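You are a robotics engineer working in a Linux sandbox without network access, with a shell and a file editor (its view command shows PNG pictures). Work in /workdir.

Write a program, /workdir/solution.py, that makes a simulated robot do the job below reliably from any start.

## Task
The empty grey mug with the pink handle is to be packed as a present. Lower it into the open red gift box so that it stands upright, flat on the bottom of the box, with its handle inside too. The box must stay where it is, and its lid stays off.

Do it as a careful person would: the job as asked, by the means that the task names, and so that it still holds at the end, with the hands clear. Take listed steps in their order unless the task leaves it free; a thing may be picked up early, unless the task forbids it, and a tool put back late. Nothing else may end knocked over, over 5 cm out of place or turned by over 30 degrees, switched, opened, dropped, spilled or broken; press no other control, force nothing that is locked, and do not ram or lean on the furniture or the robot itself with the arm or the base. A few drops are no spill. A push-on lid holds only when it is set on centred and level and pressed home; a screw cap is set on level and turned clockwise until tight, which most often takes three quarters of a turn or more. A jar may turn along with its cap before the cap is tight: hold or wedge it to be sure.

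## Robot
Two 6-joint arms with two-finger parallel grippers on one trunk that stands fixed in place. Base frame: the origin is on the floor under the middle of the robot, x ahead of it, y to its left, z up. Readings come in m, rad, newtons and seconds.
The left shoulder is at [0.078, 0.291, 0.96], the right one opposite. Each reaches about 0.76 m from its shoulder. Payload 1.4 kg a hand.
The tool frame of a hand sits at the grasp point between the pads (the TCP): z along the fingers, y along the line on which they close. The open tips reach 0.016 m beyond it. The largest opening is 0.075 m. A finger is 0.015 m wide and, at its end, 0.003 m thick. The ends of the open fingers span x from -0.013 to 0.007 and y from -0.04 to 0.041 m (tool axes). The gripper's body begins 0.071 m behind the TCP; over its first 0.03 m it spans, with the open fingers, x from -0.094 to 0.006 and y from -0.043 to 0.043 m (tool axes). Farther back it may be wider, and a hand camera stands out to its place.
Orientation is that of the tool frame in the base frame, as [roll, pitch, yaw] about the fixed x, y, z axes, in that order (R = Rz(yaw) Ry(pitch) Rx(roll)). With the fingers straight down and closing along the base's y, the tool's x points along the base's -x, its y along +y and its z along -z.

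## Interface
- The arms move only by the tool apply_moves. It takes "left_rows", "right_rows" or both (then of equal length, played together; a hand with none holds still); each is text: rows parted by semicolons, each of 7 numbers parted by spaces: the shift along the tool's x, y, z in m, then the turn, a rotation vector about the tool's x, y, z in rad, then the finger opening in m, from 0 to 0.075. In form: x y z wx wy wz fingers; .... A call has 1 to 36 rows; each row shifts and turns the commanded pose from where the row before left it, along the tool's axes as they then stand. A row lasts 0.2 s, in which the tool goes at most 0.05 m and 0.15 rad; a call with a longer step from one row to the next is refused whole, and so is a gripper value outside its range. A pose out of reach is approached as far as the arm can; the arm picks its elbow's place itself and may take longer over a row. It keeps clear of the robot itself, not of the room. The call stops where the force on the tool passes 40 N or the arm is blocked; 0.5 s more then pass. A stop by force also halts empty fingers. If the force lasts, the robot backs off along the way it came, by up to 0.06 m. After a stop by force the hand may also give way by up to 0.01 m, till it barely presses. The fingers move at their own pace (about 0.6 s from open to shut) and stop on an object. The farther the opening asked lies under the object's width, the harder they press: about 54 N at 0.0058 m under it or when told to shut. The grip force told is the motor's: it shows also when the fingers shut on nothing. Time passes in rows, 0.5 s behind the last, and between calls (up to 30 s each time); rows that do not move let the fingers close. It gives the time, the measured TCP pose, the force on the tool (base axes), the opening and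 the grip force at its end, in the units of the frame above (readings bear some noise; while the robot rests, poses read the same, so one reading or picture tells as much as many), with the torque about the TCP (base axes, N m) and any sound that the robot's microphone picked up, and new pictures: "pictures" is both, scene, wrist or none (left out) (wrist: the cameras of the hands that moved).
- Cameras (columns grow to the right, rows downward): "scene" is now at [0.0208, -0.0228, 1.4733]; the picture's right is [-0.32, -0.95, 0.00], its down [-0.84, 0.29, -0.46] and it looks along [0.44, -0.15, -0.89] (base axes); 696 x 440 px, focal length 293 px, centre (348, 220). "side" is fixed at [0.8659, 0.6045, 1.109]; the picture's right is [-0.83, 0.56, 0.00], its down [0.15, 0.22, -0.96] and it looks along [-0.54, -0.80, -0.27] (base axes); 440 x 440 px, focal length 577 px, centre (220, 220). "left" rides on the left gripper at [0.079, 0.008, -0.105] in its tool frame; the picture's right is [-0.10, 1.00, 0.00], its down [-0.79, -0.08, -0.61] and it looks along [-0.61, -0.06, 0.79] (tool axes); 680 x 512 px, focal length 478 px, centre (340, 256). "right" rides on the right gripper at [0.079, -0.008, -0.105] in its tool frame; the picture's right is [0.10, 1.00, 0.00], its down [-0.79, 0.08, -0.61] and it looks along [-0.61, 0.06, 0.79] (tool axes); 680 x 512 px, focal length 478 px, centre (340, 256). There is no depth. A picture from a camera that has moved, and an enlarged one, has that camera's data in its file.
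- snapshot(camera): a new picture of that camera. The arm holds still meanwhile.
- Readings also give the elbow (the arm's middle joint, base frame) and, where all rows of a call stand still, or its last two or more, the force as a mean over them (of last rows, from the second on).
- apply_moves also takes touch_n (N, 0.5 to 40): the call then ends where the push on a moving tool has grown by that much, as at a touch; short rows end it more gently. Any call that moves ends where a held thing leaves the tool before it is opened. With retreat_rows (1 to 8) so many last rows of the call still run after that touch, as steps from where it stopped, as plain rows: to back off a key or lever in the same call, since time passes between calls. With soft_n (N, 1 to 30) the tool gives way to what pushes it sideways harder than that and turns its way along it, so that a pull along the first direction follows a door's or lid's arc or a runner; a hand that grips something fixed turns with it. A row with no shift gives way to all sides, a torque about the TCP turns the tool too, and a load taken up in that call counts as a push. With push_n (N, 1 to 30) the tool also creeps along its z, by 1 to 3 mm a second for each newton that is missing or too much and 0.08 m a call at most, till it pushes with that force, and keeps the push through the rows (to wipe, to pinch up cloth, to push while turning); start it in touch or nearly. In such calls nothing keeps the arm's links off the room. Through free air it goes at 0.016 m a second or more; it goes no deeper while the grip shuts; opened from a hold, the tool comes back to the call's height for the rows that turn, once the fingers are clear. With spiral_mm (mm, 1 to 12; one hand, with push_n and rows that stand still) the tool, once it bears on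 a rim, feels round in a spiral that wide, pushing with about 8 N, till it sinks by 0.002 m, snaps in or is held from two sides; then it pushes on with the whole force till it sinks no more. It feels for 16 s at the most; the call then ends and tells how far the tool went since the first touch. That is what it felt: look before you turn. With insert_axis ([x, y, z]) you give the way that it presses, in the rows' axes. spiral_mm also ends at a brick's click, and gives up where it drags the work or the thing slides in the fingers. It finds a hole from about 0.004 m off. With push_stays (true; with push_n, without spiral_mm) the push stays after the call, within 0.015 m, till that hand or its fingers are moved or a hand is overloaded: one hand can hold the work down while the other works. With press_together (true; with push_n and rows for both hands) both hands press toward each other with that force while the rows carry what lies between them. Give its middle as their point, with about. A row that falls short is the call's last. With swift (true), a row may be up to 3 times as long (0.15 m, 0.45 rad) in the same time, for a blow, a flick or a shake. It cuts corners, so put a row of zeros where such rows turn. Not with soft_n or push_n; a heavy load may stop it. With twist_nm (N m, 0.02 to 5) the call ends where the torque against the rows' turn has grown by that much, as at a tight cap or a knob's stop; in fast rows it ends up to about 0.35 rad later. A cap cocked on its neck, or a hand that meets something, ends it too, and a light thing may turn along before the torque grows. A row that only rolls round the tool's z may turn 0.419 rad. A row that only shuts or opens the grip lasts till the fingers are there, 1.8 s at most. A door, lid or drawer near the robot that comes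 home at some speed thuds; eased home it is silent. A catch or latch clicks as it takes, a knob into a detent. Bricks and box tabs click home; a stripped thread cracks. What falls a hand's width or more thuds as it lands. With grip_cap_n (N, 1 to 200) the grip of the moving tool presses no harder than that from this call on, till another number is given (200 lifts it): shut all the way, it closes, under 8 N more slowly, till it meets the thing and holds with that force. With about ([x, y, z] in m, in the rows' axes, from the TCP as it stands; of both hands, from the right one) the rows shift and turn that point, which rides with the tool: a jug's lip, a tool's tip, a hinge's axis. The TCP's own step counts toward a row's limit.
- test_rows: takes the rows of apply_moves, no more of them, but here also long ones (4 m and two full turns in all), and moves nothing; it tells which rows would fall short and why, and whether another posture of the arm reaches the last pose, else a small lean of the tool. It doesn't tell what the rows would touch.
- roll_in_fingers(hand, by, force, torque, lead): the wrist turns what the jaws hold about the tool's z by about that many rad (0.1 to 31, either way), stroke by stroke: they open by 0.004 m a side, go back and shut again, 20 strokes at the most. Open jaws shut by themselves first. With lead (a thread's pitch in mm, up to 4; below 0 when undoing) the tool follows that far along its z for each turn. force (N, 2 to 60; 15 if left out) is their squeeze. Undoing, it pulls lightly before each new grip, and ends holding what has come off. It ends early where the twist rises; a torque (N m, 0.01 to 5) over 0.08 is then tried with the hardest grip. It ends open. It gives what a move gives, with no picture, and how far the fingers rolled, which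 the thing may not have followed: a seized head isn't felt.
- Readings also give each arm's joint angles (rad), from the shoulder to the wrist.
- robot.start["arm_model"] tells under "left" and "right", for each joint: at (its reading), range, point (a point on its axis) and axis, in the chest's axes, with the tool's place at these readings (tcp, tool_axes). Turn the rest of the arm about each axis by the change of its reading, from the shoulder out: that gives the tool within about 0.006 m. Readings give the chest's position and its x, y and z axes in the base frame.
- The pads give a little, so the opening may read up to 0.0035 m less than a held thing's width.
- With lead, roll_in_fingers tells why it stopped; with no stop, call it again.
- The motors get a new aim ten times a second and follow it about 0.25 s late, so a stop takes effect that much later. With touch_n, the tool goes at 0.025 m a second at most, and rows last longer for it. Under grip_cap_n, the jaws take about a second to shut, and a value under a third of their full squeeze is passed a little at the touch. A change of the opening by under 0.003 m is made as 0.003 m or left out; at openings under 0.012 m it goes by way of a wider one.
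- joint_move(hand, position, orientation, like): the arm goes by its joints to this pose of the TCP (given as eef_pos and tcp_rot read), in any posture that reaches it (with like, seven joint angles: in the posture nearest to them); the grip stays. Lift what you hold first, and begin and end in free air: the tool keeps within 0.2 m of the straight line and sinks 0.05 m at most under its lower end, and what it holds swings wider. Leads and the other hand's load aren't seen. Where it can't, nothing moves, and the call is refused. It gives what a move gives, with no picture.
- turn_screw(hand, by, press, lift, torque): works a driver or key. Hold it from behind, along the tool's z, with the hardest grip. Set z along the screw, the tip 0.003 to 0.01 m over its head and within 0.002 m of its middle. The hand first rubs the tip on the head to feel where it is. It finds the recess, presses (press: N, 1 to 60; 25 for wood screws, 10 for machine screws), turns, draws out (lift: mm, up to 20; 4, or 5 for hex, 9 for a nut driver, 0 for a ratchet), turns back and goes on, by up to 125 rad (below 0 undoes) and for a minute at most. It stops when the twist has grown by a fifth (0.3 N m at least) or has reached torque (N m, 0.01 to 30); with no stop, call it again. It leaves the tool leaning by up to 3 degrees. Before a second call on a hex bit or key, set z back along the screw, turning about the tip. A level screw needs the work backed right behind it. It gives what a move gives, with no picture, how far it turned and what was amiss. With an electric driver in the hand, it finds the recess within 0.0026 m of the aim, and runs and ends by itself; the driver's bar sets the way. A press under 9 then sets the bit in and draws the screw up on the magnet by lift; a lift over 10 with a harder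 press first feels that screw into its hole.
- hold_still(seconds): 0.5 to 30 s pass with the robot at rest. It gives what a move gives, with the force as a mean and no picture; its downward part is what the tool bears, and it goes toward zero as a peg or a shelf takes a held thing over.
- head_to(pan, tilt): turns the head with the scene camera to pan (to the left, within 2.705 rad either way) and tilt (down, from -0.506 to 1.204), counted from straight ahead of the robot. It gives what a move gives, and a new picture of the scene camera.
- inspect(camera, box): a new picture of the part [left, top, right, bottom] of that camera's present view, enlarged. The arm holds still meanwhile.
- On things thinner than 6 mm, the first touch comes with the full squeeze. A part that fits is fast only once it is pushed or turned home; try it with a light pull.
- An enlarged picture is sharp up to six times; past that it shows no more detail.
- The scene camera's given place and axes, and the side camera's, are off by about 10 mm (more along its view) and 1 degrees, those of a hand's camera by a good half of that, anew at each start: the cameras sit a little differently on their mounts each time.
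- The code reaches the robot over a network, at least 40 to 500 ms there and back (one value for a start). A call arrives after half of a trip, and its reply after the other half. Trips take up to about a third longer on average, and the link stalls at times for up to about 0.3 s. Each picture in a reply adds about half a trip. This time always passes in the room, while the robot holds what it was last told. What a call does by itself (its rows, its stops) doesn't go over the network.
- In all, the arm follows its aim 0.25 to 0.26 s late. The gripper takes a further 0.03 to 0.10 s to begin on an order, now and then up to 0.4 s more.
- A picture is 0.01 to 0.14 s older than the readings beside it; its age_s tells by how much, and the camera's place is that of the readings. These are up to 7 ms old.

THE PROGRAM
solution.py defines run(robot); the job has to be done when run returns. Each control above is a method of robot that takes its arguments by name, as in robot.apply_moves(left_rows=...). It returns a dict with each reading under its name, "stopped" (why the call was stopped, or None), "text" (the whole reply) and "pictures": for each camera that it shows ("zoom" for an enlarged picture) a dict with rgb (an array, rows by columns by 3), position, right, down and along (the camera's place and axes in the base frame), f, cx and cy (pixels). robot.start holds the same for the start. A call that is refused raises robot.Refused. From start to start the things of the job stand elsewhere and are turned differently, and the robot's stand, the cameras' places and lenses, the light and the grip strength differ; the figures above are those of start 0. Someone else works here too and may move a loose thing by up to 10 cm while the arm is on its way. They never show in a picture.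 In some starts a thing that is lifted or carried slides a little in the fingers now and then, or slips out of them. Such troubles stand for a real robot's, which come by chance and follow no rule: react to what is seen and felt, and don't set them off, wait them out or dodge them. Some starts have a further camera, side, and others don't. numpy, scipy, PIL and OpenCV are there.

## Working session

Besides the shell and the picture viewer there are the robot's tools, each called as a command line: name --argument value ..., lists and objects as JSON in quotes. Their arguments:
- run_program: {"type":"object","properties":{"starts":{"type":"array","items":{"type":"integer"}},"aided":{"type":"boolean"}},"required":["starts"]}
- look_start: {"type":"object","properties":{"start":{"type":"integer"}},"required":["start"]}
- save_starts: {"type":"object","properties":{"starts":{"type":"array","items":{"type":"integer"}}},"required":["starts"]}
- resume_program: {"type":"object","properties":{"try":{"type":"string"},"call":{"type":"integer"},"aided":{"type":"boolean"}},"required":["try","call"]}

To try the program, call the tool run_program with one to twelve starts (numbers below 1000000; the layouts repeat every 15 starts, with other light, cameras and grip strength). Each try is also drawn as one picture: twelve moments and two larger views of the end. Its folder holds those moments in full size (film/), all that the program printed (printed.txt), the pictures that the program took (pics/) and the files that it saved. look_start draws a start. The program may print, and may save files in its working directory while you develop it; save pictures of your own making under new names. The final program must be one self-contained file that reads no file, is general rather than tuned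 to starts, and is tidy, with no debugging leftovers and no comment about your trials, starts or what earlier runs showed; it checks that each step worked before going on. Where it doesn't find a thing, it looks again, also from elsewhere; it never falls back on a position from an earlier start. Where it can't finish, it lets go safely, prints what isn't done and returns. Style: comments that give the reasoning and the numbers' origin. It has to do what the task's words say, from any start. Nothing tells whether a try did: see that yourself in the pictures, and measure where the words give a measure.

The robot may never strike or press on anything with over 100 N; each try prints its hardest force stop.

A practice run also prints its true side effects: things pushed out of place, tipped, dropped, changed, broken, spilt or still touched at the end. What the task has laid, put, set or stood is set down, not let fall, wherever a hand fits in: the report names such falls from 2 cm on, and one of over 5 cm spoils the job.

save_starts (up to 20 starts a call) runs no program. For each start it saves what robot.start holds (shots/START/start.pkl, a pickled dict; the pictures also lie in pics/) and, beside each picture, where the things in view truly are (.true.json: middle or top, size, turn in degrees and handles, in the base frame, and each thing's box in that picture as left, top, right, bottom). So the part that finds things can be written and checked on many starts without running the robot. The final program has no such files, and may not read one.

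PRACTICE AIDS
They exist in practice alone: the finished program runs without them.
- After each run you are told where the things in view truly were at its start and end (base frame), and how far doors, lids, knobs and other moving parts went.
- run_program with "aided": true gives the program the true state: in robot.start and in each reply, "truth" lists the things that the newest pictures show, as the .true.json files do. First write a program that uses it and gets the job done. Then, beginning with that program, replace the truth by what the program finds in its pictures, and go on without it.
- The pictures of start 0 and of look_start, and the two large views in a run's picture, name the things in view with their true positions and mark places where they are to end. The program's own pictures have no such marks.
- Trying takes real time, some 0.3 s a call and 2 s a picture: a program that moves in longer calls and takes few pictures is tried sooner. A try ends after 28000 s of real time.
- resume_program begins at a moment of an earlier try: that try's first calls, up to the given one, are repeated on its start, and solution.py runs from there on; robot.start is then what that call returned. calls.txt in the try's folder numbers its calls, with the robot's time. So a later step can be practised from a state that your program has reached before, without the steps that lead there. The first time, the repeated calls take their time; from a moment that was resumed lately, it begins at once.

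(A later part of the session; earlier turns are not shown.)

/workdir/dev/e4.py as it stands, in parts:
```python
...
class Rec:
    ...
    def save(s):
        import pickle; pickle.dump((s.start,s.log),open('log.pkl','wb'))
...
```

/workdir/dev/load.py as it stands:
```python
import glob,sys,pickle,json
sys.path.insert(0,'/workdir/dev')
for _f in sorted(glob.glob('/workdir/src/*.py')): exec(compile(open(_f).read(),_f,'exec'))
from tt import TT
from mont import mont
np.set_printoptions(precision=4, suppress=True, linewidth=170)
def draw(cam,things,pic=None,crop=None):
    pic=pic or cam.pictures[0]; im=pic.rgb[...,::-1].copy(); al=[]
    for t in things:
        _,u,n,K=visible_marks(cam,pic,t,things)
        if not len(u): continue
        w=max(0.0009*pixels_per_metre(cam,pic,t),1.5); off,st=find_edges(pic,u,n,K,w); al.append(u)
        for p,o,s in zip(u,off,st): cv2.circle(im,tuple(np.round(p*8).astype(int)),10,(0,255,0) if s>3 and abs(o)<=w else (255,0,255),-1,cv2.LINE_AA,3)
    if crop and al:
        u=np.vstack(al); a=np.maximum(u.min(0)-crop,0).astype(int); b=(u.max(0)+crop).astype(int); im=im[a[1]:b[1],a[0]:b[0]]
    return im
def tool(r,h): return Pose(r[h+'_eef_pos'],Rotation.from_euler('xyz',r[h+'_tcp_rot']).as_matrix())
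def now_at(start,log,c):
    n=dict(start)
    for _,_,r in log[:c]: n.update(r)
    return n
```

run_program --starts '[312,313,314,315,316,317,318,319,320,321,322,323]'

```text
start 312: the program ran to its end; ended at 114 s after 72 calls; force stops 0; side effects: none; picture: runs/045_start312/film.png
truly, at the start (base frame, m): mug middle [0.611, 0.026, 0.8], turned 42.0 degrees; gift box middle [0.617, -0.163, 0.798], turned 1.0 degrees
truly, at the end (base frame, m): mug middle [0.631, -0.165, 0.804], turned 27.0 degrees
truly, parts that move: ink pad lid turns from 0 (shut) to 180 (open) degrees: 180 at the start, 180 to 180 on the way, 180 at the end; stapler arm turns from 0 (shut) to 9 (open) degrees: -0 at the start, -0 to -0 on the way, -0 at the end
Done: the mug stands in the box, handle inside, and the hands are clear.

start 313: the program ran to its end; ended at 108 s after 77 calls; force stops 0; side effects: none; picture: runs/045_start313/film.png
truly, at the start (base frame, m): mug middle [0.612, 0.029, 0.8], turned -35.0 degrees; gift box top [0.598, -0.191, 0.754], turned 122.0 degrees; gift box middle [0.598, -0.191, 0.798], turned 122.0 degrees; box lid middle [0.64, 0.33, 0.776], turned -90.0 degrees
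truly, at the end (base frame, m): mug middle [0.613, -0.197, 0.804], turned -35.0 degrees
truly, parts that move: ink pad lid turns from 0 (shut) to 180 (open) degrees: 180 at the start, 180 to 180 on the way, 180 at the end; stapler arm turns from 0 (shut) to 9 (open) degrees: -0 at the start, -0 to -0 on the way, -0 at the end
Starting over: the mug is no longer under the hand.
Done: the mug stands in the box, handle inside, and the hands are clear.

start 314: the program ran to its end; ended at 192 s after 150 calls; force stops 0; side effects: none; picture: runs/045_start314/film.png
truly, at the start (base frame, m): mug middle [0.686, -0.023, 0.8], turned -64.0 degrees; gift box middle [0.546, -0.244, 0.798], turned 149.0 degrees; box lid middle [0.59, 0.33, 0.776], turned -90.0 degrees
truly, at the end (base frame, m): mug middle [0.545, -0.251, 0.804], turned -94.0 degrees; pen pot middle [0.59, -0.53, 0.799], turned -90.0 degrees; gift box middle [0.546, -0.244, 0.799], turned 149.0 degrees; box lid middle [0.59, 0.33, 0.776], turned -90.0 degrees
truly, parts that move: ink pad lid turns from 0 (shut) to 180 (open) degrees: 180 at the start, 180 to 180 on the way, 180 at the end; stapler arm turns from 0 (shut) to 9 (open) degrees: -0 at the start, -0 to -0 on the way, -0 at the end; kitchen scale tare button slides from 0 (shut) to 2 (open) mm: -0 at the start, -0 to -0 on the way, -0 at the end
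Starting over: the right arm was stopped (stopped in row 5 (right hand): the held thing left the tool; the commanded pose is now the measured one).
Starting over: the right arm was stopped (stopped in row 7 (right hand): the held thing left the tool; the commanded pose is now the measured one).
Done: the mug stands in the box, handle inside, and the hands are clear.

start 315: the program ran to its end; ended at 126 s after 98 calls; force stops 0; side effects: none; picture: runs/045_start315/film.png
truly, at the start (base frame, m): mug middle [0.631, 0.139, 0.8], turned 161.0 degrees; gift box top [0.562, -0.088, 0.754], turned 52.0 degrees; gift box middle [0.562, -0.088, 0.798], turned 52.0 degrees; pen pot middle [0.59, -0.356, 0.799], turned -90.0 degrees; box lid middle [0.59, 0.33, 0.776], turned -90.0 degrees
truly, at the end (base frame, m): mug middle [0.572, -0.086, 0.804], turned 78.0 degrees; gift box top [0.562, -0.088, 0.754], turned 52.0 degrees; pen pot middle [0.59, -0.356, 0.799], turned -90.0 degrees; box lid middle [0.59, 0.33, 0.776], turned -90.0 degrees
truly, parts that move: stapler arm turns from 0 (shut) to 9 (open) degrees: -0 at the start, -0 to -0 on the way, -0 at the end; ink pad lid turns from 0 (shut) to 180 (open) degrees: 180 at the start, 180 to 180 on the way, 180 at the end; kitchen scale tare button slides from 0 (shut) to 2 (open) mm: -0 at the start, -0 to -0 on the way, -0 at the end
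Starting over: the left arm was stopped (stopped in row 2 (left hand): the held thing left the tool; the commanded pose is now the measured one).
Done: the mug stands in the box, handle inside, and the hands are clear.

start 316: the program ran to its end; ended at 157 s after 127 calls; force stops 0; side effects: mug tipped; mug was dropped, not set down; picture: runs/045_start316/film.png
truly, at the start (base frame, m): mug middle [0.667, 0.09, 0.8], turned -133.0 degrees; gift box top [0.592, -0.109, 0.754], turned -150.0 degrees; gift box middle [0.592, -0.109, 0.798], turned -150.0 degrees; pen pot middle [0.64, -0.355, 0.799], turned -90.0 degrees; box lid middle [0.64, 0.28, 0.776], turned -90.0 degrees
truly, at the end (base frame, m): mug middle [0.691, 0.002, 0.788], turned -11.0 degrees; gift box top [0.592, -0.13, 0.754], turned -154.0 degrees
truly, parts that move: stapler arm turns from 0 (shut) to 9 (open) degrees: -0 at the start, -0 to -0 on the way, -0 at the end; ink pad lid turns from 0 (shut) to 180 (open) degrees: 180 at the start, 180 to 180 on the way, 180 at the end
Starting over: the left arm was stopped (stopped in row 4 (left hand): the held thing left the tool; the commanded pose is now the measured one).
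Starting over: the right arm was stopped (stopped in row 4 (right hand): the held thing left the tool; the commanded pose is now the measured one).
Starting over: the mug lies where neither arm can stand it up.
Starting over: the mug lies where neither arm can stand it up.
Not done: the mug is not packed (the mug lies where neither arm can stand it up).

start 317: the program ran to its end; ended at 116 s after 89 calls; force stops 0; side effects: none; picture: runs/045_start317/film.png
truly, at the start (base frame, m): mug middle [0.475, 0.152, 0.8], turned 71.0 degrees; box lid middle [0.54, 0.33, 0.776], turned -90.0 degrees; gift box middle [0.609, -0.204, 0.798], turned -179.0 degrees; stapler arm middle [0.755, 0.198, 0.791], turned to -0.0 degrees (shut 0.0, open 9.0); stapler middle [0.755, 0.2, 0.766], turned -90.0 degrees
truly, at the end (base frame, m): mug middle [0.623, -0.203, 0.804], turned 30.0 degrees; pen pot middle [0.54, -0.501, 0.799], turned -90.0 degrees; box lid middle [0.54, 0.33, 0.776], turned -90.0 degrees
truly, parts that move: stapler arm turns from 0 (shut) to 9 (open) degrees: -0 at the start, -0 to -0 on the way, -0 at the end; ink pad lid turns from 0 (shut) to 180 (open) degrees: 180 at the start, 180 to 180 on the way, 180 at the end; punch button slides from 0 (shut) to 6 (open) mm: -0 at the start, -0 to -0 on the way, -0 at the end
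Starting over: the mug is no longer under the hand.
Done: the mug stands in the box, handle inside, and the hands are clear.

start 318: the program ran to its end; ended at 120 s after 84 calls; force stops 0; side effects: none; picture: runs/045_start318/film.png
truly, at the start (base frame, m): mug middle [0.509, -0.052, 0.8], turned -131.0 degrees; box lid middle [0.59, 0.28, 0.776], turned -90.0 degrees; gift box middle [0.599, -0.411, 0.798], turned 46.0 degrees; pen pot middle [0.59, -0.571, 0.799], turned -90.0 degrees
truly, at the end (base frame, m): mug middle [0.597, -0.406, 0.804], turned 158.0 degrees; gift box middle [0.599, -0.411, 0.799], turned 46.0 degrees; pen pot middle [0.59, -0.571, 0.799], turned -90.0 degrees; box lid middle [0.59, 0.28, 0.776], turned -90.0 degrees
truly, parts that move: ink pad lid turns from 0 (shut) to 180 (open) degrees: 180 at the start, 180 to 180 on the way, 180 at the end; stapler arm turns from 0 (shut) to 9 (open) degrees: -0 at the start, -0 to -0 on the way, -0 at the end
Starting over: the mug is no longer under the hand.
Done: the mug stands in the box, handle inside, and the hands are clear.

start 319: the program ran to its end; ended at 136 s after 110 calls; force stops 0; side effects: none; picture: runs/045_start319/film.png
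truly, at the start (base frame, m): mug middle [0.634, 0.052, 0.8], turned -112.0 degrees; gift box middle [0.653, -0.156, 0.798], turned -41.0 degrees; pen pot middle [0.701, -0.35, 0.799], turned -90.0 degrees
truly, at the end (base frame, m): mug middle [0.65, -0.16, 0.804], turned -104.0 degrees
truly, parts that move: stapler arm turns from 0 (shut) to 9 (open) degrees: -0 at the start, -0 to -0 on the way, -0 at the end; ink pad lid turns from 0 (shut) to 180 (open) degrees: 180 at the start, 180 to 180 on the way, 180 at the end; kitchen scale tare button slides from 0 (shut) to 2 (open) mm: -0 at the start, -0 to -0 on the way, -0 at the end; punch button slides from 0 (shut) to 6 (open) mm: -0 at the start, -0 to -0 on the way, -0 at the end
Done: the mug stands in the box, handle inside, and the hands are clear.

start 320: the program ran to its end; ended at 119 s after 180 calls; force stops 0; side effects: mug tipped; picture: runs/045_start320/film.png
truly, at the start (base frame, m): mug middle [0.617, 0.091, 0.8], turned 33.0 degrees; gift box middle [0.643, -0.128, 0.798], turned -88.0 degrees
truly, at the end (base frame, m): mug middle [0.643, 0.093, 0.802], turned 32.0 degrees
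truly, parts that move: stapler arm turns from 0 (shut) to 9 (open) degrees: -0 at the start, -0 to -0 on the way, -0 at the end; ink pad lid turns from 0 (shut) to 180 (open) degrees: 180 at the start, 180 to 180 on the way, 180 at the end
Starting over: the left arm was stopped (stopped in row 5 (left hand): the held thing left the tool; the commanded pose is now the measured one).
Starting over: I can't find the mug standing, or lying on the table.
Starting over: I can't find the mug standing, or lying on the table.
Not done: the mug is not packed (I can't find the mug standing, or lying on the table).

start 321: the program ran to its end; ended at 171 s after 118 calls; force stops 0; side effects: none; picture: runs/045_start321/film.png
truly, at the start (base frame, m): mug middle [0.632, 0.111, 0.8], turned -91.0 degrees; box lid middle [0.59, 0.38, 0.776], turned -90.0 degrees; gift box middle [0.581, -0.166, 0.798], turned 164.0 degrees
truly, at the end (base frame, m): mug middle [0.575, -0.162, 0.804], turned -170.0 degrees; box lid middle [0.59, 0.38, 0.776], turned -90.0 degrees
truly, parts that move: stapler arm turns from 0 (shut) to 9 (open) degrees: -0 at the start, -0 to -0 on the way, -0 at the end; ink pad lid turns from 0 (shut) to 180 (open) degrees: 180 at the start, 180 to 180 on the way, 180 at the end; kitchen scale tare button slides from 0 (shut) to 2 (open) mm: -0 at the start, -0 to -0 on the way, -0 at the end; punch button slides from 0 (shut) to 6 (open) mm: -0 at the start, -0 to -0 on the way, -0 at the end
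Starting over: the mug is no longer under the hand.
Done: the mug stands in the box, handle inside, and the hands are clear.

start 322: the program ran to its end; ended at 106 s after 83 calls; force stops 0; side effects: none; picture: runs/045_start322/film.png
truly, at the start (base frame, m): mug middle [0.477, 0.16, 0.8], turned 153.0 degrees; box lid middle [0.54, 0.38, 0.776], turned -90.0 degrees; gift box middle [0.529, -0.164, 0.798], turned 121.0 degrees; pen pot middle [0.54, -0.319, 0.799], turned -90.0 degrees
truly, at the end (base frame, m): mug middle [0.529, -0.157, 0.804], turned 143.0 degrees; box lid middle [0.54, 0.38, 0.776], turned -90.0 degrees; pen pot middle [0.54, -0.319, 0.799], turned -90.0 degrees
truly, parts that move: stapler arm turns from 0 (shut) to 9 (open) degrees: -0 at the start, -0 to -0 on the way, -0 at the end; ink pad lid turns from 0 (shut) to 180 (open) degrees: 180 at the start, 180 to 180 on the way, 180 at the end
Starting over: the mug is no longer under the hand.
Done: the mug stands in the box, handle inside, and the hands are clear.

start 323: the program ran to its end; ended at 107 s after 80 calls; force stops 0; side effects: none; picture: runs/045_start323/film.png
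truly, at the start (base frame, m): mug middle [0.576, 0.069, 0.8], turned 40.0 degrees; gift box top [0.53, -0.105, 0.754], turned -144.0 degrees; gift box middle [0.53, -0.105, 0.798], turned -144.0 degrees; pen pot middle [0.54, -0.337, 0.799], turned -90.0 degrees; box lid middle [0.54, 0.33, 0.776], turned -90.0 degrees
truly, at the end (base frame, m): mug middle [0.544, -0.102, 0.804], turned 61.0 degrees; box lid middle [0.54, 0.33, 0.776], turned -90.0 degrees; pen pot middle [0.54, -0.337, 0.799], turned -90.0 degrees
truly, parts that move: stapler arm turns from 0 (shut) to 9 (open) degrees: -0 at the start, -0 to -0 on the way, -0 at the end; ink pad lid turns from 0 (shut) to 180 (open) degrees: 180 at the start, 180 to 180 on the way, 180 at the end; kitchen scale tare button slides from 0 (shut) to 2 (open) mm: -0 at the start, -0 to -0 on the way, -0 at the end
Starting over: the mug is no longer under the hand.
Done: the mug stands in the box, handle inside, and the hands are clear.
```

View /workdir/runs/045_start320/film.png

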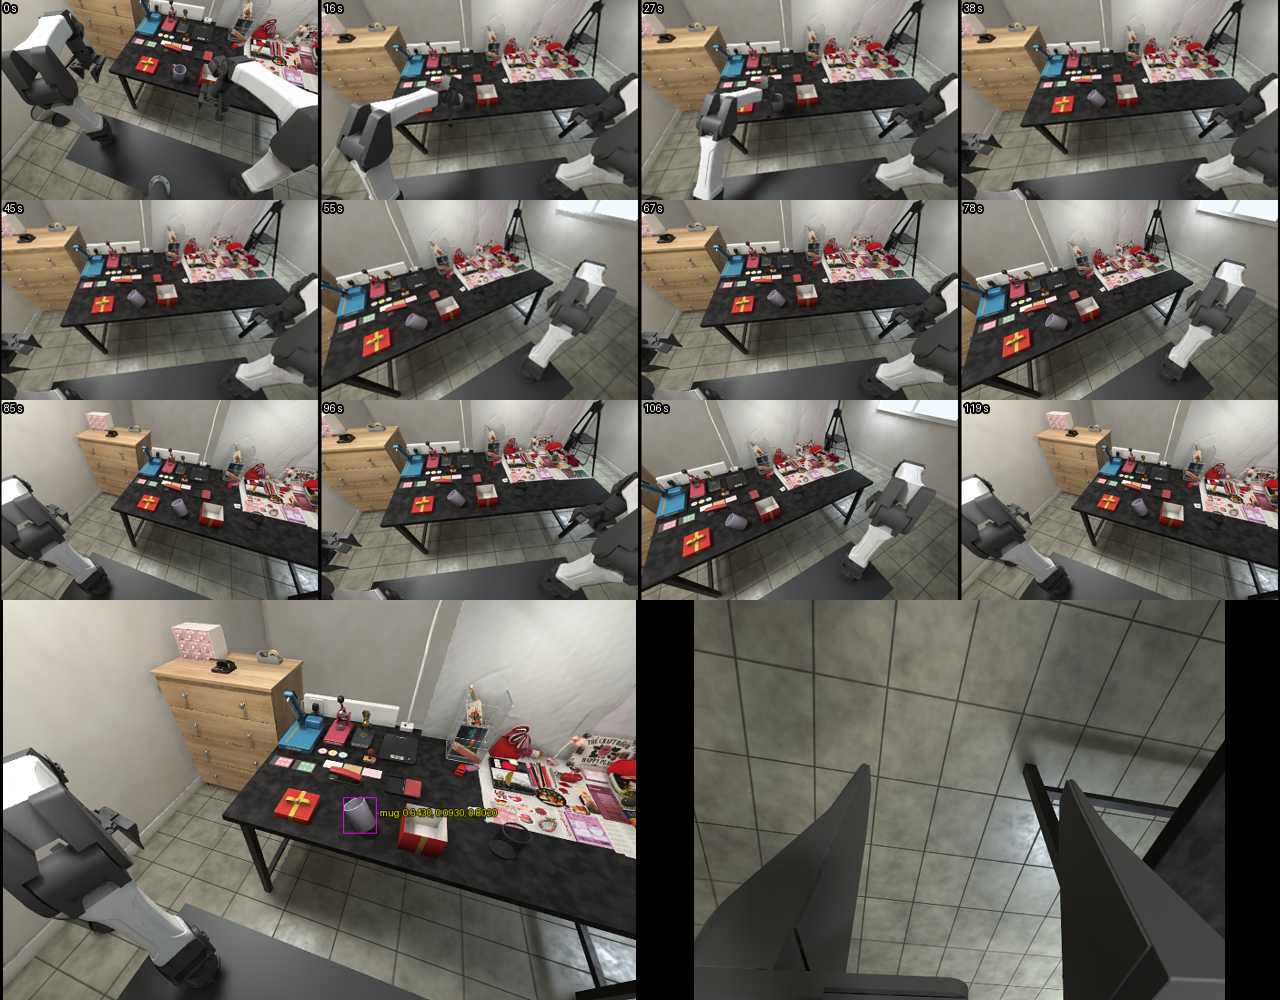

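View /workdir/runs/045_start316/film.png

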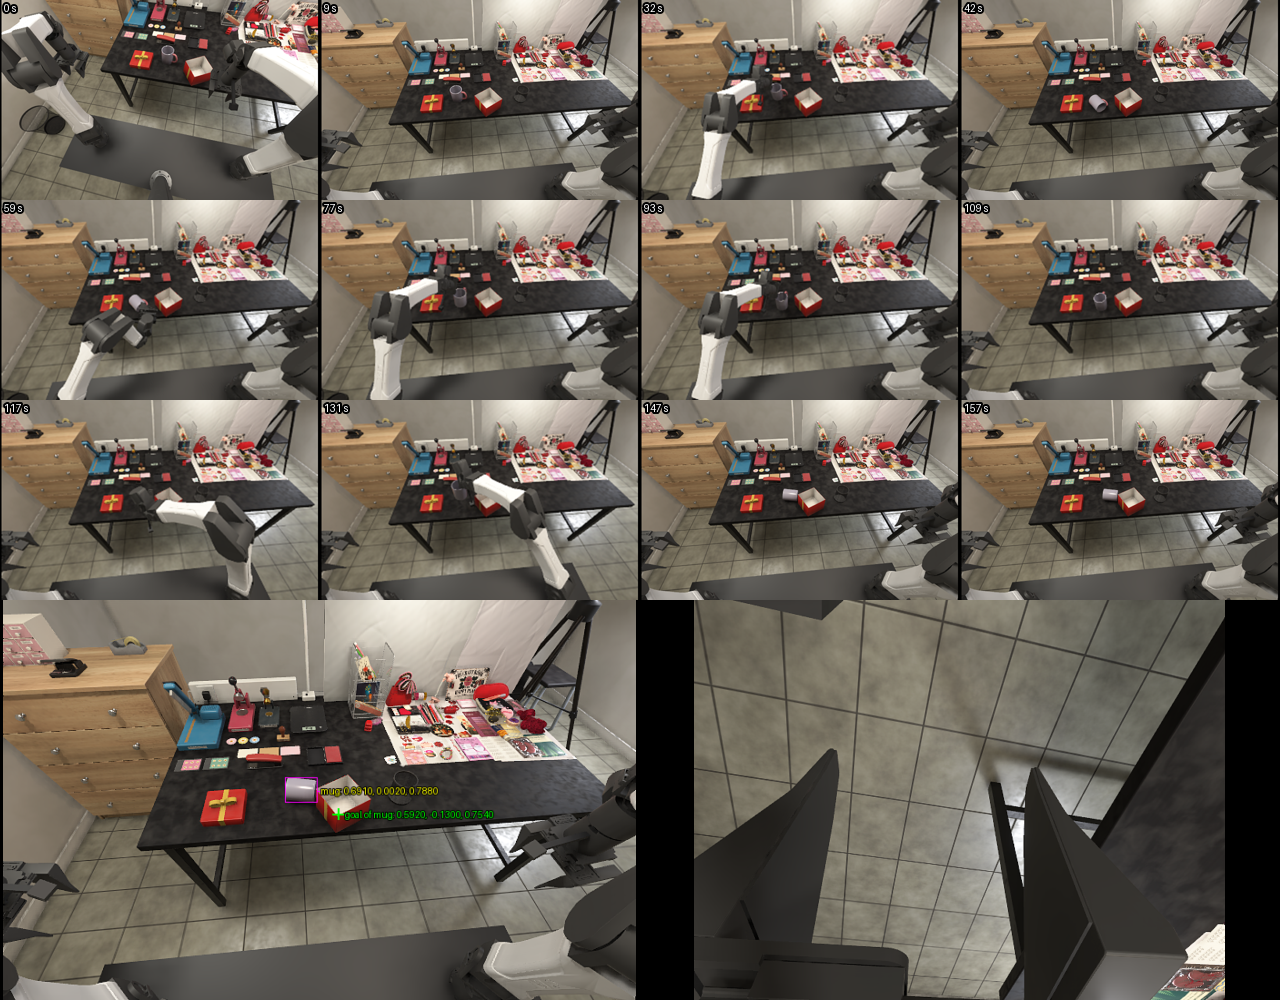

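```bash
cd /workdir && ls runs/045_start320 runs/045_start320/pics | head -60; cut -c1-150 runs/045_start320/calls.txt | head -70; cat dev/calls.py
```

```text
runs/045_start320:
calls.txt
film
film.png
pics
printed.txt
solution.py

runs/045_start320/pics:
000_left.json
000_left.png
000_right.json
000_right.png
000_scene.json
000_scene.png
000_side.json
000_side.png
001_left.json
001_left.png
003_right.json
003_right.png
004_scene.json
004_scene.png
005_zoom.json
005_zoom.png
006_zoom.json
006_zoom.png
007_zoom.json
007_zoom.png
010_zoom.json
010_zoom.png
011_left.json
011_left.png
013_left.json
013_left.png
032_scene.json
032_scene.png
033_zoom.json
033_zoom.png
034_zoom.json
034_zoom.png
035_zoom.json
035_zoom.png
036_zoom.json
036_zoom.png
037_zoom.json
037_zoom.png
038_zoom.json
038_zoom.png
039_zoom.json
039_zoom.png
040_zoom.json
040_zoom.png
041_zoom.json
041_zoom.png
042_zoom.json
042_zoom.png
043_zoom.json
043_zoom.png
044_zoom.json
1 0.1 s snapshot
2 3.8 s apply_moves
3 3.9 s snapshot
4 5.4 s head_to
5 6.0 s inspect
6 6.5 s inspect
7 6.7 s inspect
8 16.0 s apply_moves
9 16.1 s inspect
10 16.2 s snapshot
11 18.2 s apply_moves
12 18.3 s snapshot
13 19.8 s apply_moves
14 20.6 s apply_moves
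15 21.6 s apply_moves
16 23.2 s apply_moves
17 24.2 s apply_moves
18 25.0 s apply_moves
19 25.8 s apply_moves
20 27.2 s apply_moves
21 29.2 s apply_moves
22 30.1 s apply_moves
23 31.9 s apply_moves
24 32.9 s apply_moves
25 34.2 s apply_moves
26 38.2 s apply_moves
27 39.3 s head_to
28 39.8 s inspect
29 40.2 s inspect
30 40.4 s inspect
31 40.5 s inspect
32 40.7 s inspect
33 40.9 s inspect
34 41.1 s inspect
35 41.2 s inspect
36 41.6 s inspect
37 42.2 s inspect
38 42.9 s inspect
39 43.4 s inspect
40 44.0 s inspect
41 44.5 s inspect
42 45.1 s inspect
43 47.0 s apply_moves
44 48.4 s apply_moves
45 49.8 s head_to
46 50.2 s inspect
47 50.6 s inspect
48 50.7 s inspect
49 50.9 s inspect
50 51.1 s inspect
51 51.2 s inspect
52 51.4 s inspect
53 51.6 s inspect
54 51.9 s inspect
55 52.5 s inspect
56 53.0 s inspect
57 53.5 s inspect
58 54.0 s inspect
59 54.6 s inspect
60 55.2 s inspect
61 57.3 s head_to
62 57.7 s inspect
63 58.1 s inspect
64 58.3 s inspect
65 58.4 s inspect
66 58.6 s inspect
67 58.8 s inspect
68 58.9 s inspect
69 59.1 s inspect
70 59.5 s inspect
exec(open('dev/load.py').read())
start,log=pickle.load(open('runs/'+sys.argv[1]+'/log.pkl','rb'))
for c in range(int(sys.argv[2]),int(sys.argv[3])+1):
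    n,k,r=log[c-1]
    if n!='apply_moves': print(c,n); continue
    h='left' if 'left_rows' in k else 'right'; rows=np.array([[float(v) for v in x.split()] for x in k[h+'_rows'].split(';')])
    T=[t for t in r.get('truth') or [] if t['name']=='mug' and 'centre' in t]
    print(c,h[0],len(rows),'%.0f'%(rows[-1,6]*1e3),np.round(np.array(r[h+'_eef_pos'])*1e3,1),'F',r[h+'_wrist_force'],'w %.1f'%(r[h+'_grip_width']*1e3),r[h+'_finger_force'],T and (T[0]['centre'],T[0]['yaw'],T[0]['tilt']),(r['stopped'] or '')[:70])
```

```bash
cd /workdir && cat dev/mont.py; ls runs/045_start320/film; python3 - <<'EOF'
from PIL import Image
import glob
fs=['runs/045_start320/pics/%03d_zoom.png'%i for i in (7,34,35,36,41,42)]
ims=[Image.open(f).convert('RGB') for f in fs]
ims=[i.resize((int(i.width*400/i.height),400)) for i in ims]
W=sum(i.width for i in ims[:3]); W=max(W,sum(i.width for i in ims[3:]))
o=Image.new('RGB',(W,800))
for k,i in enumerate(ims): o.paste(i,(sum(j.width for j in ims[k//3*3:k]),400*(k//3)))
o.save('/tmp/m.png')
EOF
```

```text
import sys,cv2,numpy as np
# usage: mont.py out cols scale files...
def mont(ims,cols,scale=1.0):
    ims=[cv2.resize(i,None,fx=scale,fy=scale,interpolation=cv2.INTER_AREA if scale<1 else cv2.INTER_CUBIC) for i in ims]
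    h=max(i.shape[0] for i in ims);w=max(i.shape[1] for i in ims)
    rows=-(-len(ims)//cols); o=np.zeros((rows*h,cols*w,3),np.uint8)
    for k,i in enumerate(ims): o[k//cols*h:k//cols*h+i.shape[0],k%cols*w:k%cols*w+i.shape[1]]=i
    return o
if __name__=='__main__':
    cv2.imwrite(sys.argv[1],mont([cv2.imread(f) for f in sys.argv[4:]],int(sys.argv[2]),float(sys.argv[3])))
00_0s.png
01_16s.png
02_27s.png
03_38s.png
04_45s.png
05_55s.png
06_67s.png
07_78s.png
08_85s.png
09_96s.png
10_106s.png
11_119s.png
```

View /tmp/m.png

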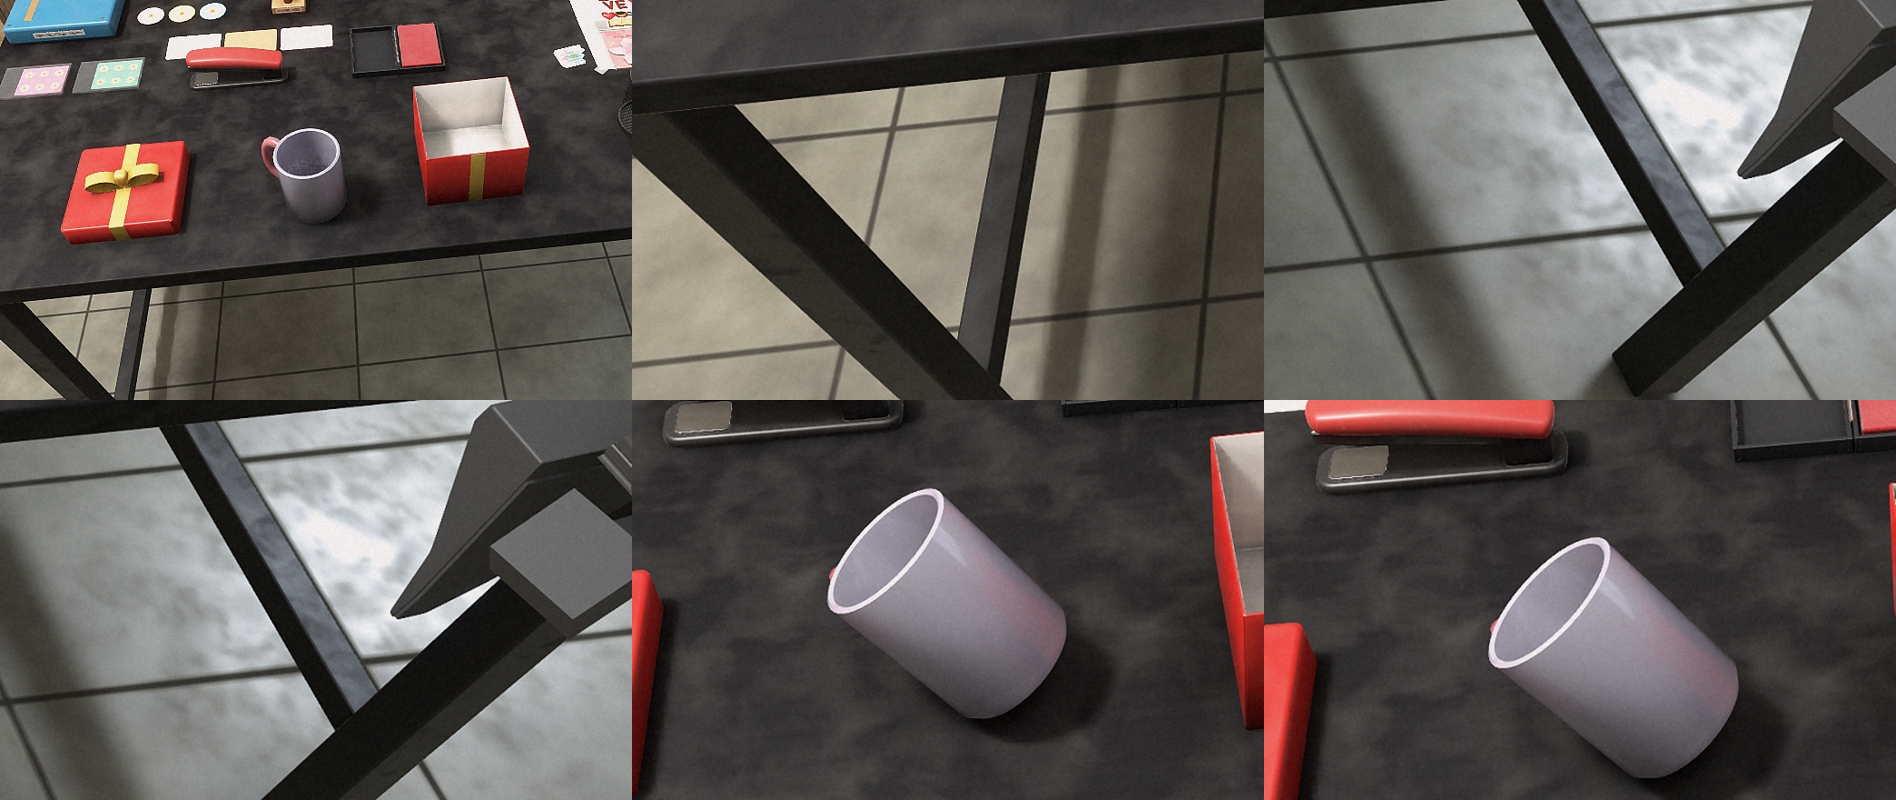

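```bash
cd /workdir && cat dev/load.py; echo ------; cat dev/ly2.py; echo ------; cat dev/cov4.py; echo -----; cat dev/x_lay.py; ls runs/*/lying*.pkl | wc -l; cat runs/045_start320/pics/041_zoom.json
```

```text
import glob,sys,pickle,json
sys.path.insert(0,'/workdir/dev')
for _f in sorted(glob.glob('/workdir/src/*.py')): exec(compile(open(_f).read(),_f,'exec'))
from tt import TT
from mont import mont
np.set_printoptions(precision=4, suppress=True, linewidth=170)
def draw(cam,things,pic=None,crop=None):
    pic=pic or cam.pictures[0]; im=pic.rgb[...,::-1].copy(); al=[]
    for t in things:
        _,u,n,K=visible_marks(cam,pic,t,things)
        if not len(u): continue
        w=max(0.0009*pixels_per_metre(cam,pic,t),1.5); off,st=find_edges(pic,u,n,K,w); al.append(u)
        for p,o,s in zip(u,off,st): cv2.circle(im,tuple(np.round(p*8).astype(int)),10,(0,255,0) if s>3 and abs(o)<=w else (255,0,255),-1,cv2.LINE_AA,3)
    if crop and al:
        u=np.vstack(al); a=np.maximum(u.min(0)-crop,0).astype(int); b=(u.max(0)+crop).astype(int); im=im[a[1]:b[1],a[0]:b[0]]
    return im
def tool(r,h): return Pose(r[h+'_eef_pos'],Rotation.from_euler('xyz',r[h+'_tcp_rot']).as_matrix())
def now_at(start,log,c):
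    n=dict(start)
    for _,_,r in log[:c]: n.update(r)
    return n
------
exec(open('dev/load.py').read())
items=pickle.load(open('dev/lying.pkl','rb')); ims=[]
sel=[int(a) for a in sys.argv[1:]] or range(len(items))
for i in sel:
    it=items[i]
    if i==1: continue
    P=Picture(it['zoom']); wide=Picture(it['wide']); camera=Camera(P.told,doubt(FIXED,FIXED),[P])
    gs=mug_guesses(wide.told,wide,TABLE_Z,lying_outline); c=np.array(it['T']['mug']['centre'])
    rank=int(np.argmin([np.linalg.norm((g.p-c)[:2]) for g in gs])); guess=gs[rank]
    mug=Body(guess,[0.03,0.03,0.015,0.02,0.02,0.3],lying_marks,[MUG_SOLID],MUG_MIDDLE.p); fits=[]
    for directions in np.arange(0,360,7.5).reshape(8,6)*DEG:
        lock_on(camera,mug,mug,0.03,[lying(guess.p,d) for d in directions]); mug.expected=mug.pose()
        fit([camera],[mug],(0.006,)+NARROWING); fits.append((*agreement(camera,mug),mug.pose()))
    fits.sort(key=lambda f:-f[0])
    err=lambda f:abs(wrap(opening_of(f[2])-it['opening']))/DEG
    good=[f for f in fits if err(f)<20][:1]; flip=[f for f in fits if err(f)>160][:1]
    print(i,'true %.0f rank %d off %.0f'%(it['opening']/DEG,rank,1e3*np.linalg.norm((guess.p-c)[:2])),'OK ' if err(fits[0])<10 else 'BAD',' '.join('%.2f/%d e%.0f'%(f[0],f[1],err(f)) for f in good+flip))
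    if len(sys.argv)>1:
        for f in good+flip: mug.put(f[2]); ims.append(cv2.resize(draw(camera,[mug],crop=20),(450,450)))
if ims: cv2.imwrite('dev/o.jpg',np.vstack([np.hstack(ims[i:i+4]) for i in range(0,len(ims)-3,4)]))
------
import sys; A=sys.argv[:]; sys.argv=sys.argv[:1]
exec(open('dev/cov.py').read())
if os.path.exists('dev/side_cases.pkl'): C=pickle.load(open('dev/side_cases.pkl','rb'))
else:
    rng=np.random.default_rng(1); C=[]
    for s,(mug,box,t) in tables().items():
        c,a,held=best_packing(arms,mug,box)
        if c>COMFORTABLE:
            st=best_staging(arms,mug,box,t)
            if st[0]<NO_WAY: mug=st[3]; c,a,held=best_packing(arms,mug,box)
        r=rising_place(a,held,mug,box,t); aside=level(r.R@held.inv().p); k=0; n=0
        while k<4 and n<200:
            n+=1; d=np.arctan2(aside[1],aside[0])+rng.normal()*25*DEG+np.pi*(k%2)
            m=lying(np.r_[r.p[:2],TABLE_Z]+aside*rng.uniform(0.02,0.09)+np.r_[rng.normal(size=2)*0.02,0],d,rng.choice([-1,1]))
            if gap_to_box(m.outward(WHOLE_MUG),box)>0.005 and t.room_at(place_of(m))>0.05: C.append((s,m.p,m.R,box.p,box.R,t.room,t.corner,t.hand_room)); k+=1
    pickle.dump(C,open('dev/side_cases.pkl','wb'))
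res=[]
for i,(s,mp,mR,bp,bR,room,corner,hand) in enumerate(C):
    if i%2!=int(A[1]): continue
    m,box=Pose(mp,mR),Pose(bp,bR); t=TableMap.__new__(TableMap); t.room,t.corner,t.hand_room=room,corner,hand
    d=opening_of(m)/DEG; txt='%2d %2d %s dir %4.0f gap %3.0f |'%(i,s,np.round(place_of(m)[:2]*1e3),d,gap_to_box(m.outward(WHOLE_MUG),box)*1e3); t0=time.time(); k=0
    while True:
        c,a,held,stood=best_righting(arms,m,box,t)
        if c>COMFORTABLE and k<3:
            c2,a2,h2,laid=best_turning(arms,m,box,t)
            if c2+3<min(c,NO_WAY):
                txt+=' (%.0f) turn %.0f %s t%.0f -> %.0f by %.0f |'%(c,c2,a2.side[0],np.arccos(-(m@h2.inv()).R[2,2])/DEG,opening_of(laid)/DEG,np.linalg.norm(place_of(laid)-place_of(m))*1e3); m=laid; k+=1; continue
        txt+=' right %.0f %s'%(c,a and a.side[0]); break
    res.append((d,c,k,txt+' %.1fs'%(time.time()-t0)))
for r in sorted(res):
    if r[1]>=NO_WAY: print(r[3])
print('covered',np.mean([r[1]<NO_WAY for r in res]),'turns',np.bincount([r[2] for r in res]))
-----

_real=_run
def _x(robot):
    """Practice only: lay the mug on its side, in a direction of chance, then run the program."""
    rng=np.random.default_rng(int(abs(sum(robot.start['left_eef_pos'])+sum(robot.start['pictures']['scene']['position']))*1e5))
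    job=Job(robot)
    for _ in range(4):
        try:
            job.withdraw(); job.survey()
            if fallen(job.mug): break
            mug,box=job.mug,job.box; table=TableMap(job.head(job.zoom(place_of(mug),TableMap.SPAN)),mug,box)
            takes=grasps(job.arms,mug,box,0.05)[:60]; pick=None
            for d in rng.permutation(24)*15*DEG:
                edge=mug.p+MUG_R*heading(d); ax=heading(d+np.pi/2)
                if gap_to_box(lying(edge+0.05*heading(d),d).outward(WHOLE_MUG),box)<0.0 or table.room_at(edge+0.05*heading(d))<0.05: continue
                way=[mug.turned(a*DEG*ax,edge).shifted(0.012*UP-a/58*0.04*heading(d)) for a in (15,30,45,58)]
                for c,arm,held in takes:
                    if max(crowding_cost(arm,p@held.inv(),[],box,table) for p in way+[way[-1].shifted(0.05*way[-1].R[:,2])])<20: pick=arm,held; break
                if pick: break
            arm,held=pick; job.pinch(*job.approach(arm,held)); job.lift(); job.rise(TABLE_Z+0.012)
            arm.move(*[p@job.held.inv() for p in way],step=0.018); arm.grip(0.03); job.holding=False
            arm.move(arm.pose().shifted(0.05*way[-1].R[:,2]),arm.pose().shifted(0.05*way[-1].R[:,2]+0.1*UP),arm.poised(mug.p),step=0.02)
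            print('laid towards %.0f'%(wrap(d)/DEG))
        except Trouble as t: print('harness:',t)
    if fallen(job.mug) and rng.random()<0.6:
        try:
            mug,box=job.mug,job.box; table=TableMap(job.head(job.zoom(place_of(mug),TableMap.SPAN)),mug,box); here=place_of(mug); opts=[]
            for arm,end,tilt,a in itertools.product(job.arms,(0,np.pi),TILTS,np.arange(-100,101,20)*DEG):
                R=tool_axes(opening_of(mug)+end,tilt); held=Pose(here+(MUG_R+0.009)*UP-R@FINGER_TIP,R).inv()@mug; laid=mug.turned(a*UP,here)
                if a and max([crowding_cost(arm,p,[],box,table) for p in astride_poses(mug,held)]+[crowding_cost(arm,q@held.inv(),[q.outward(WHOLE_MUG)],box,table) for q in [between(mug,laid,s).shifted(LOW_HEIGHT*UP) for s in (.5,1)]])<15: opts.append((laid.R[0,2],arm,held,laid))
            if opts:
                job.turn_round(*max(opts,key=lambda o:o[0])[1:]); print('harness turned it')
        except Trouble as t: print('harness:',t)
    job.withdraw(); print('HARNESS ENDS at call',len(_S['rec'].log)); robot.start={**robot.start,**job.link.now}
    _real(robot)
_run=_x
53
{"position": [0.0405, -0.0087, 1.4909], "right": [-0.0993, -0.9951, 0.0], "down": [-0.7595, 0.0758, -0.6461], "along": [0.6429, -0.0642, -0.7633], "f": 1867.8, "cx": 688.0, "cy": 246.7, "age_s": 0.042}
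```

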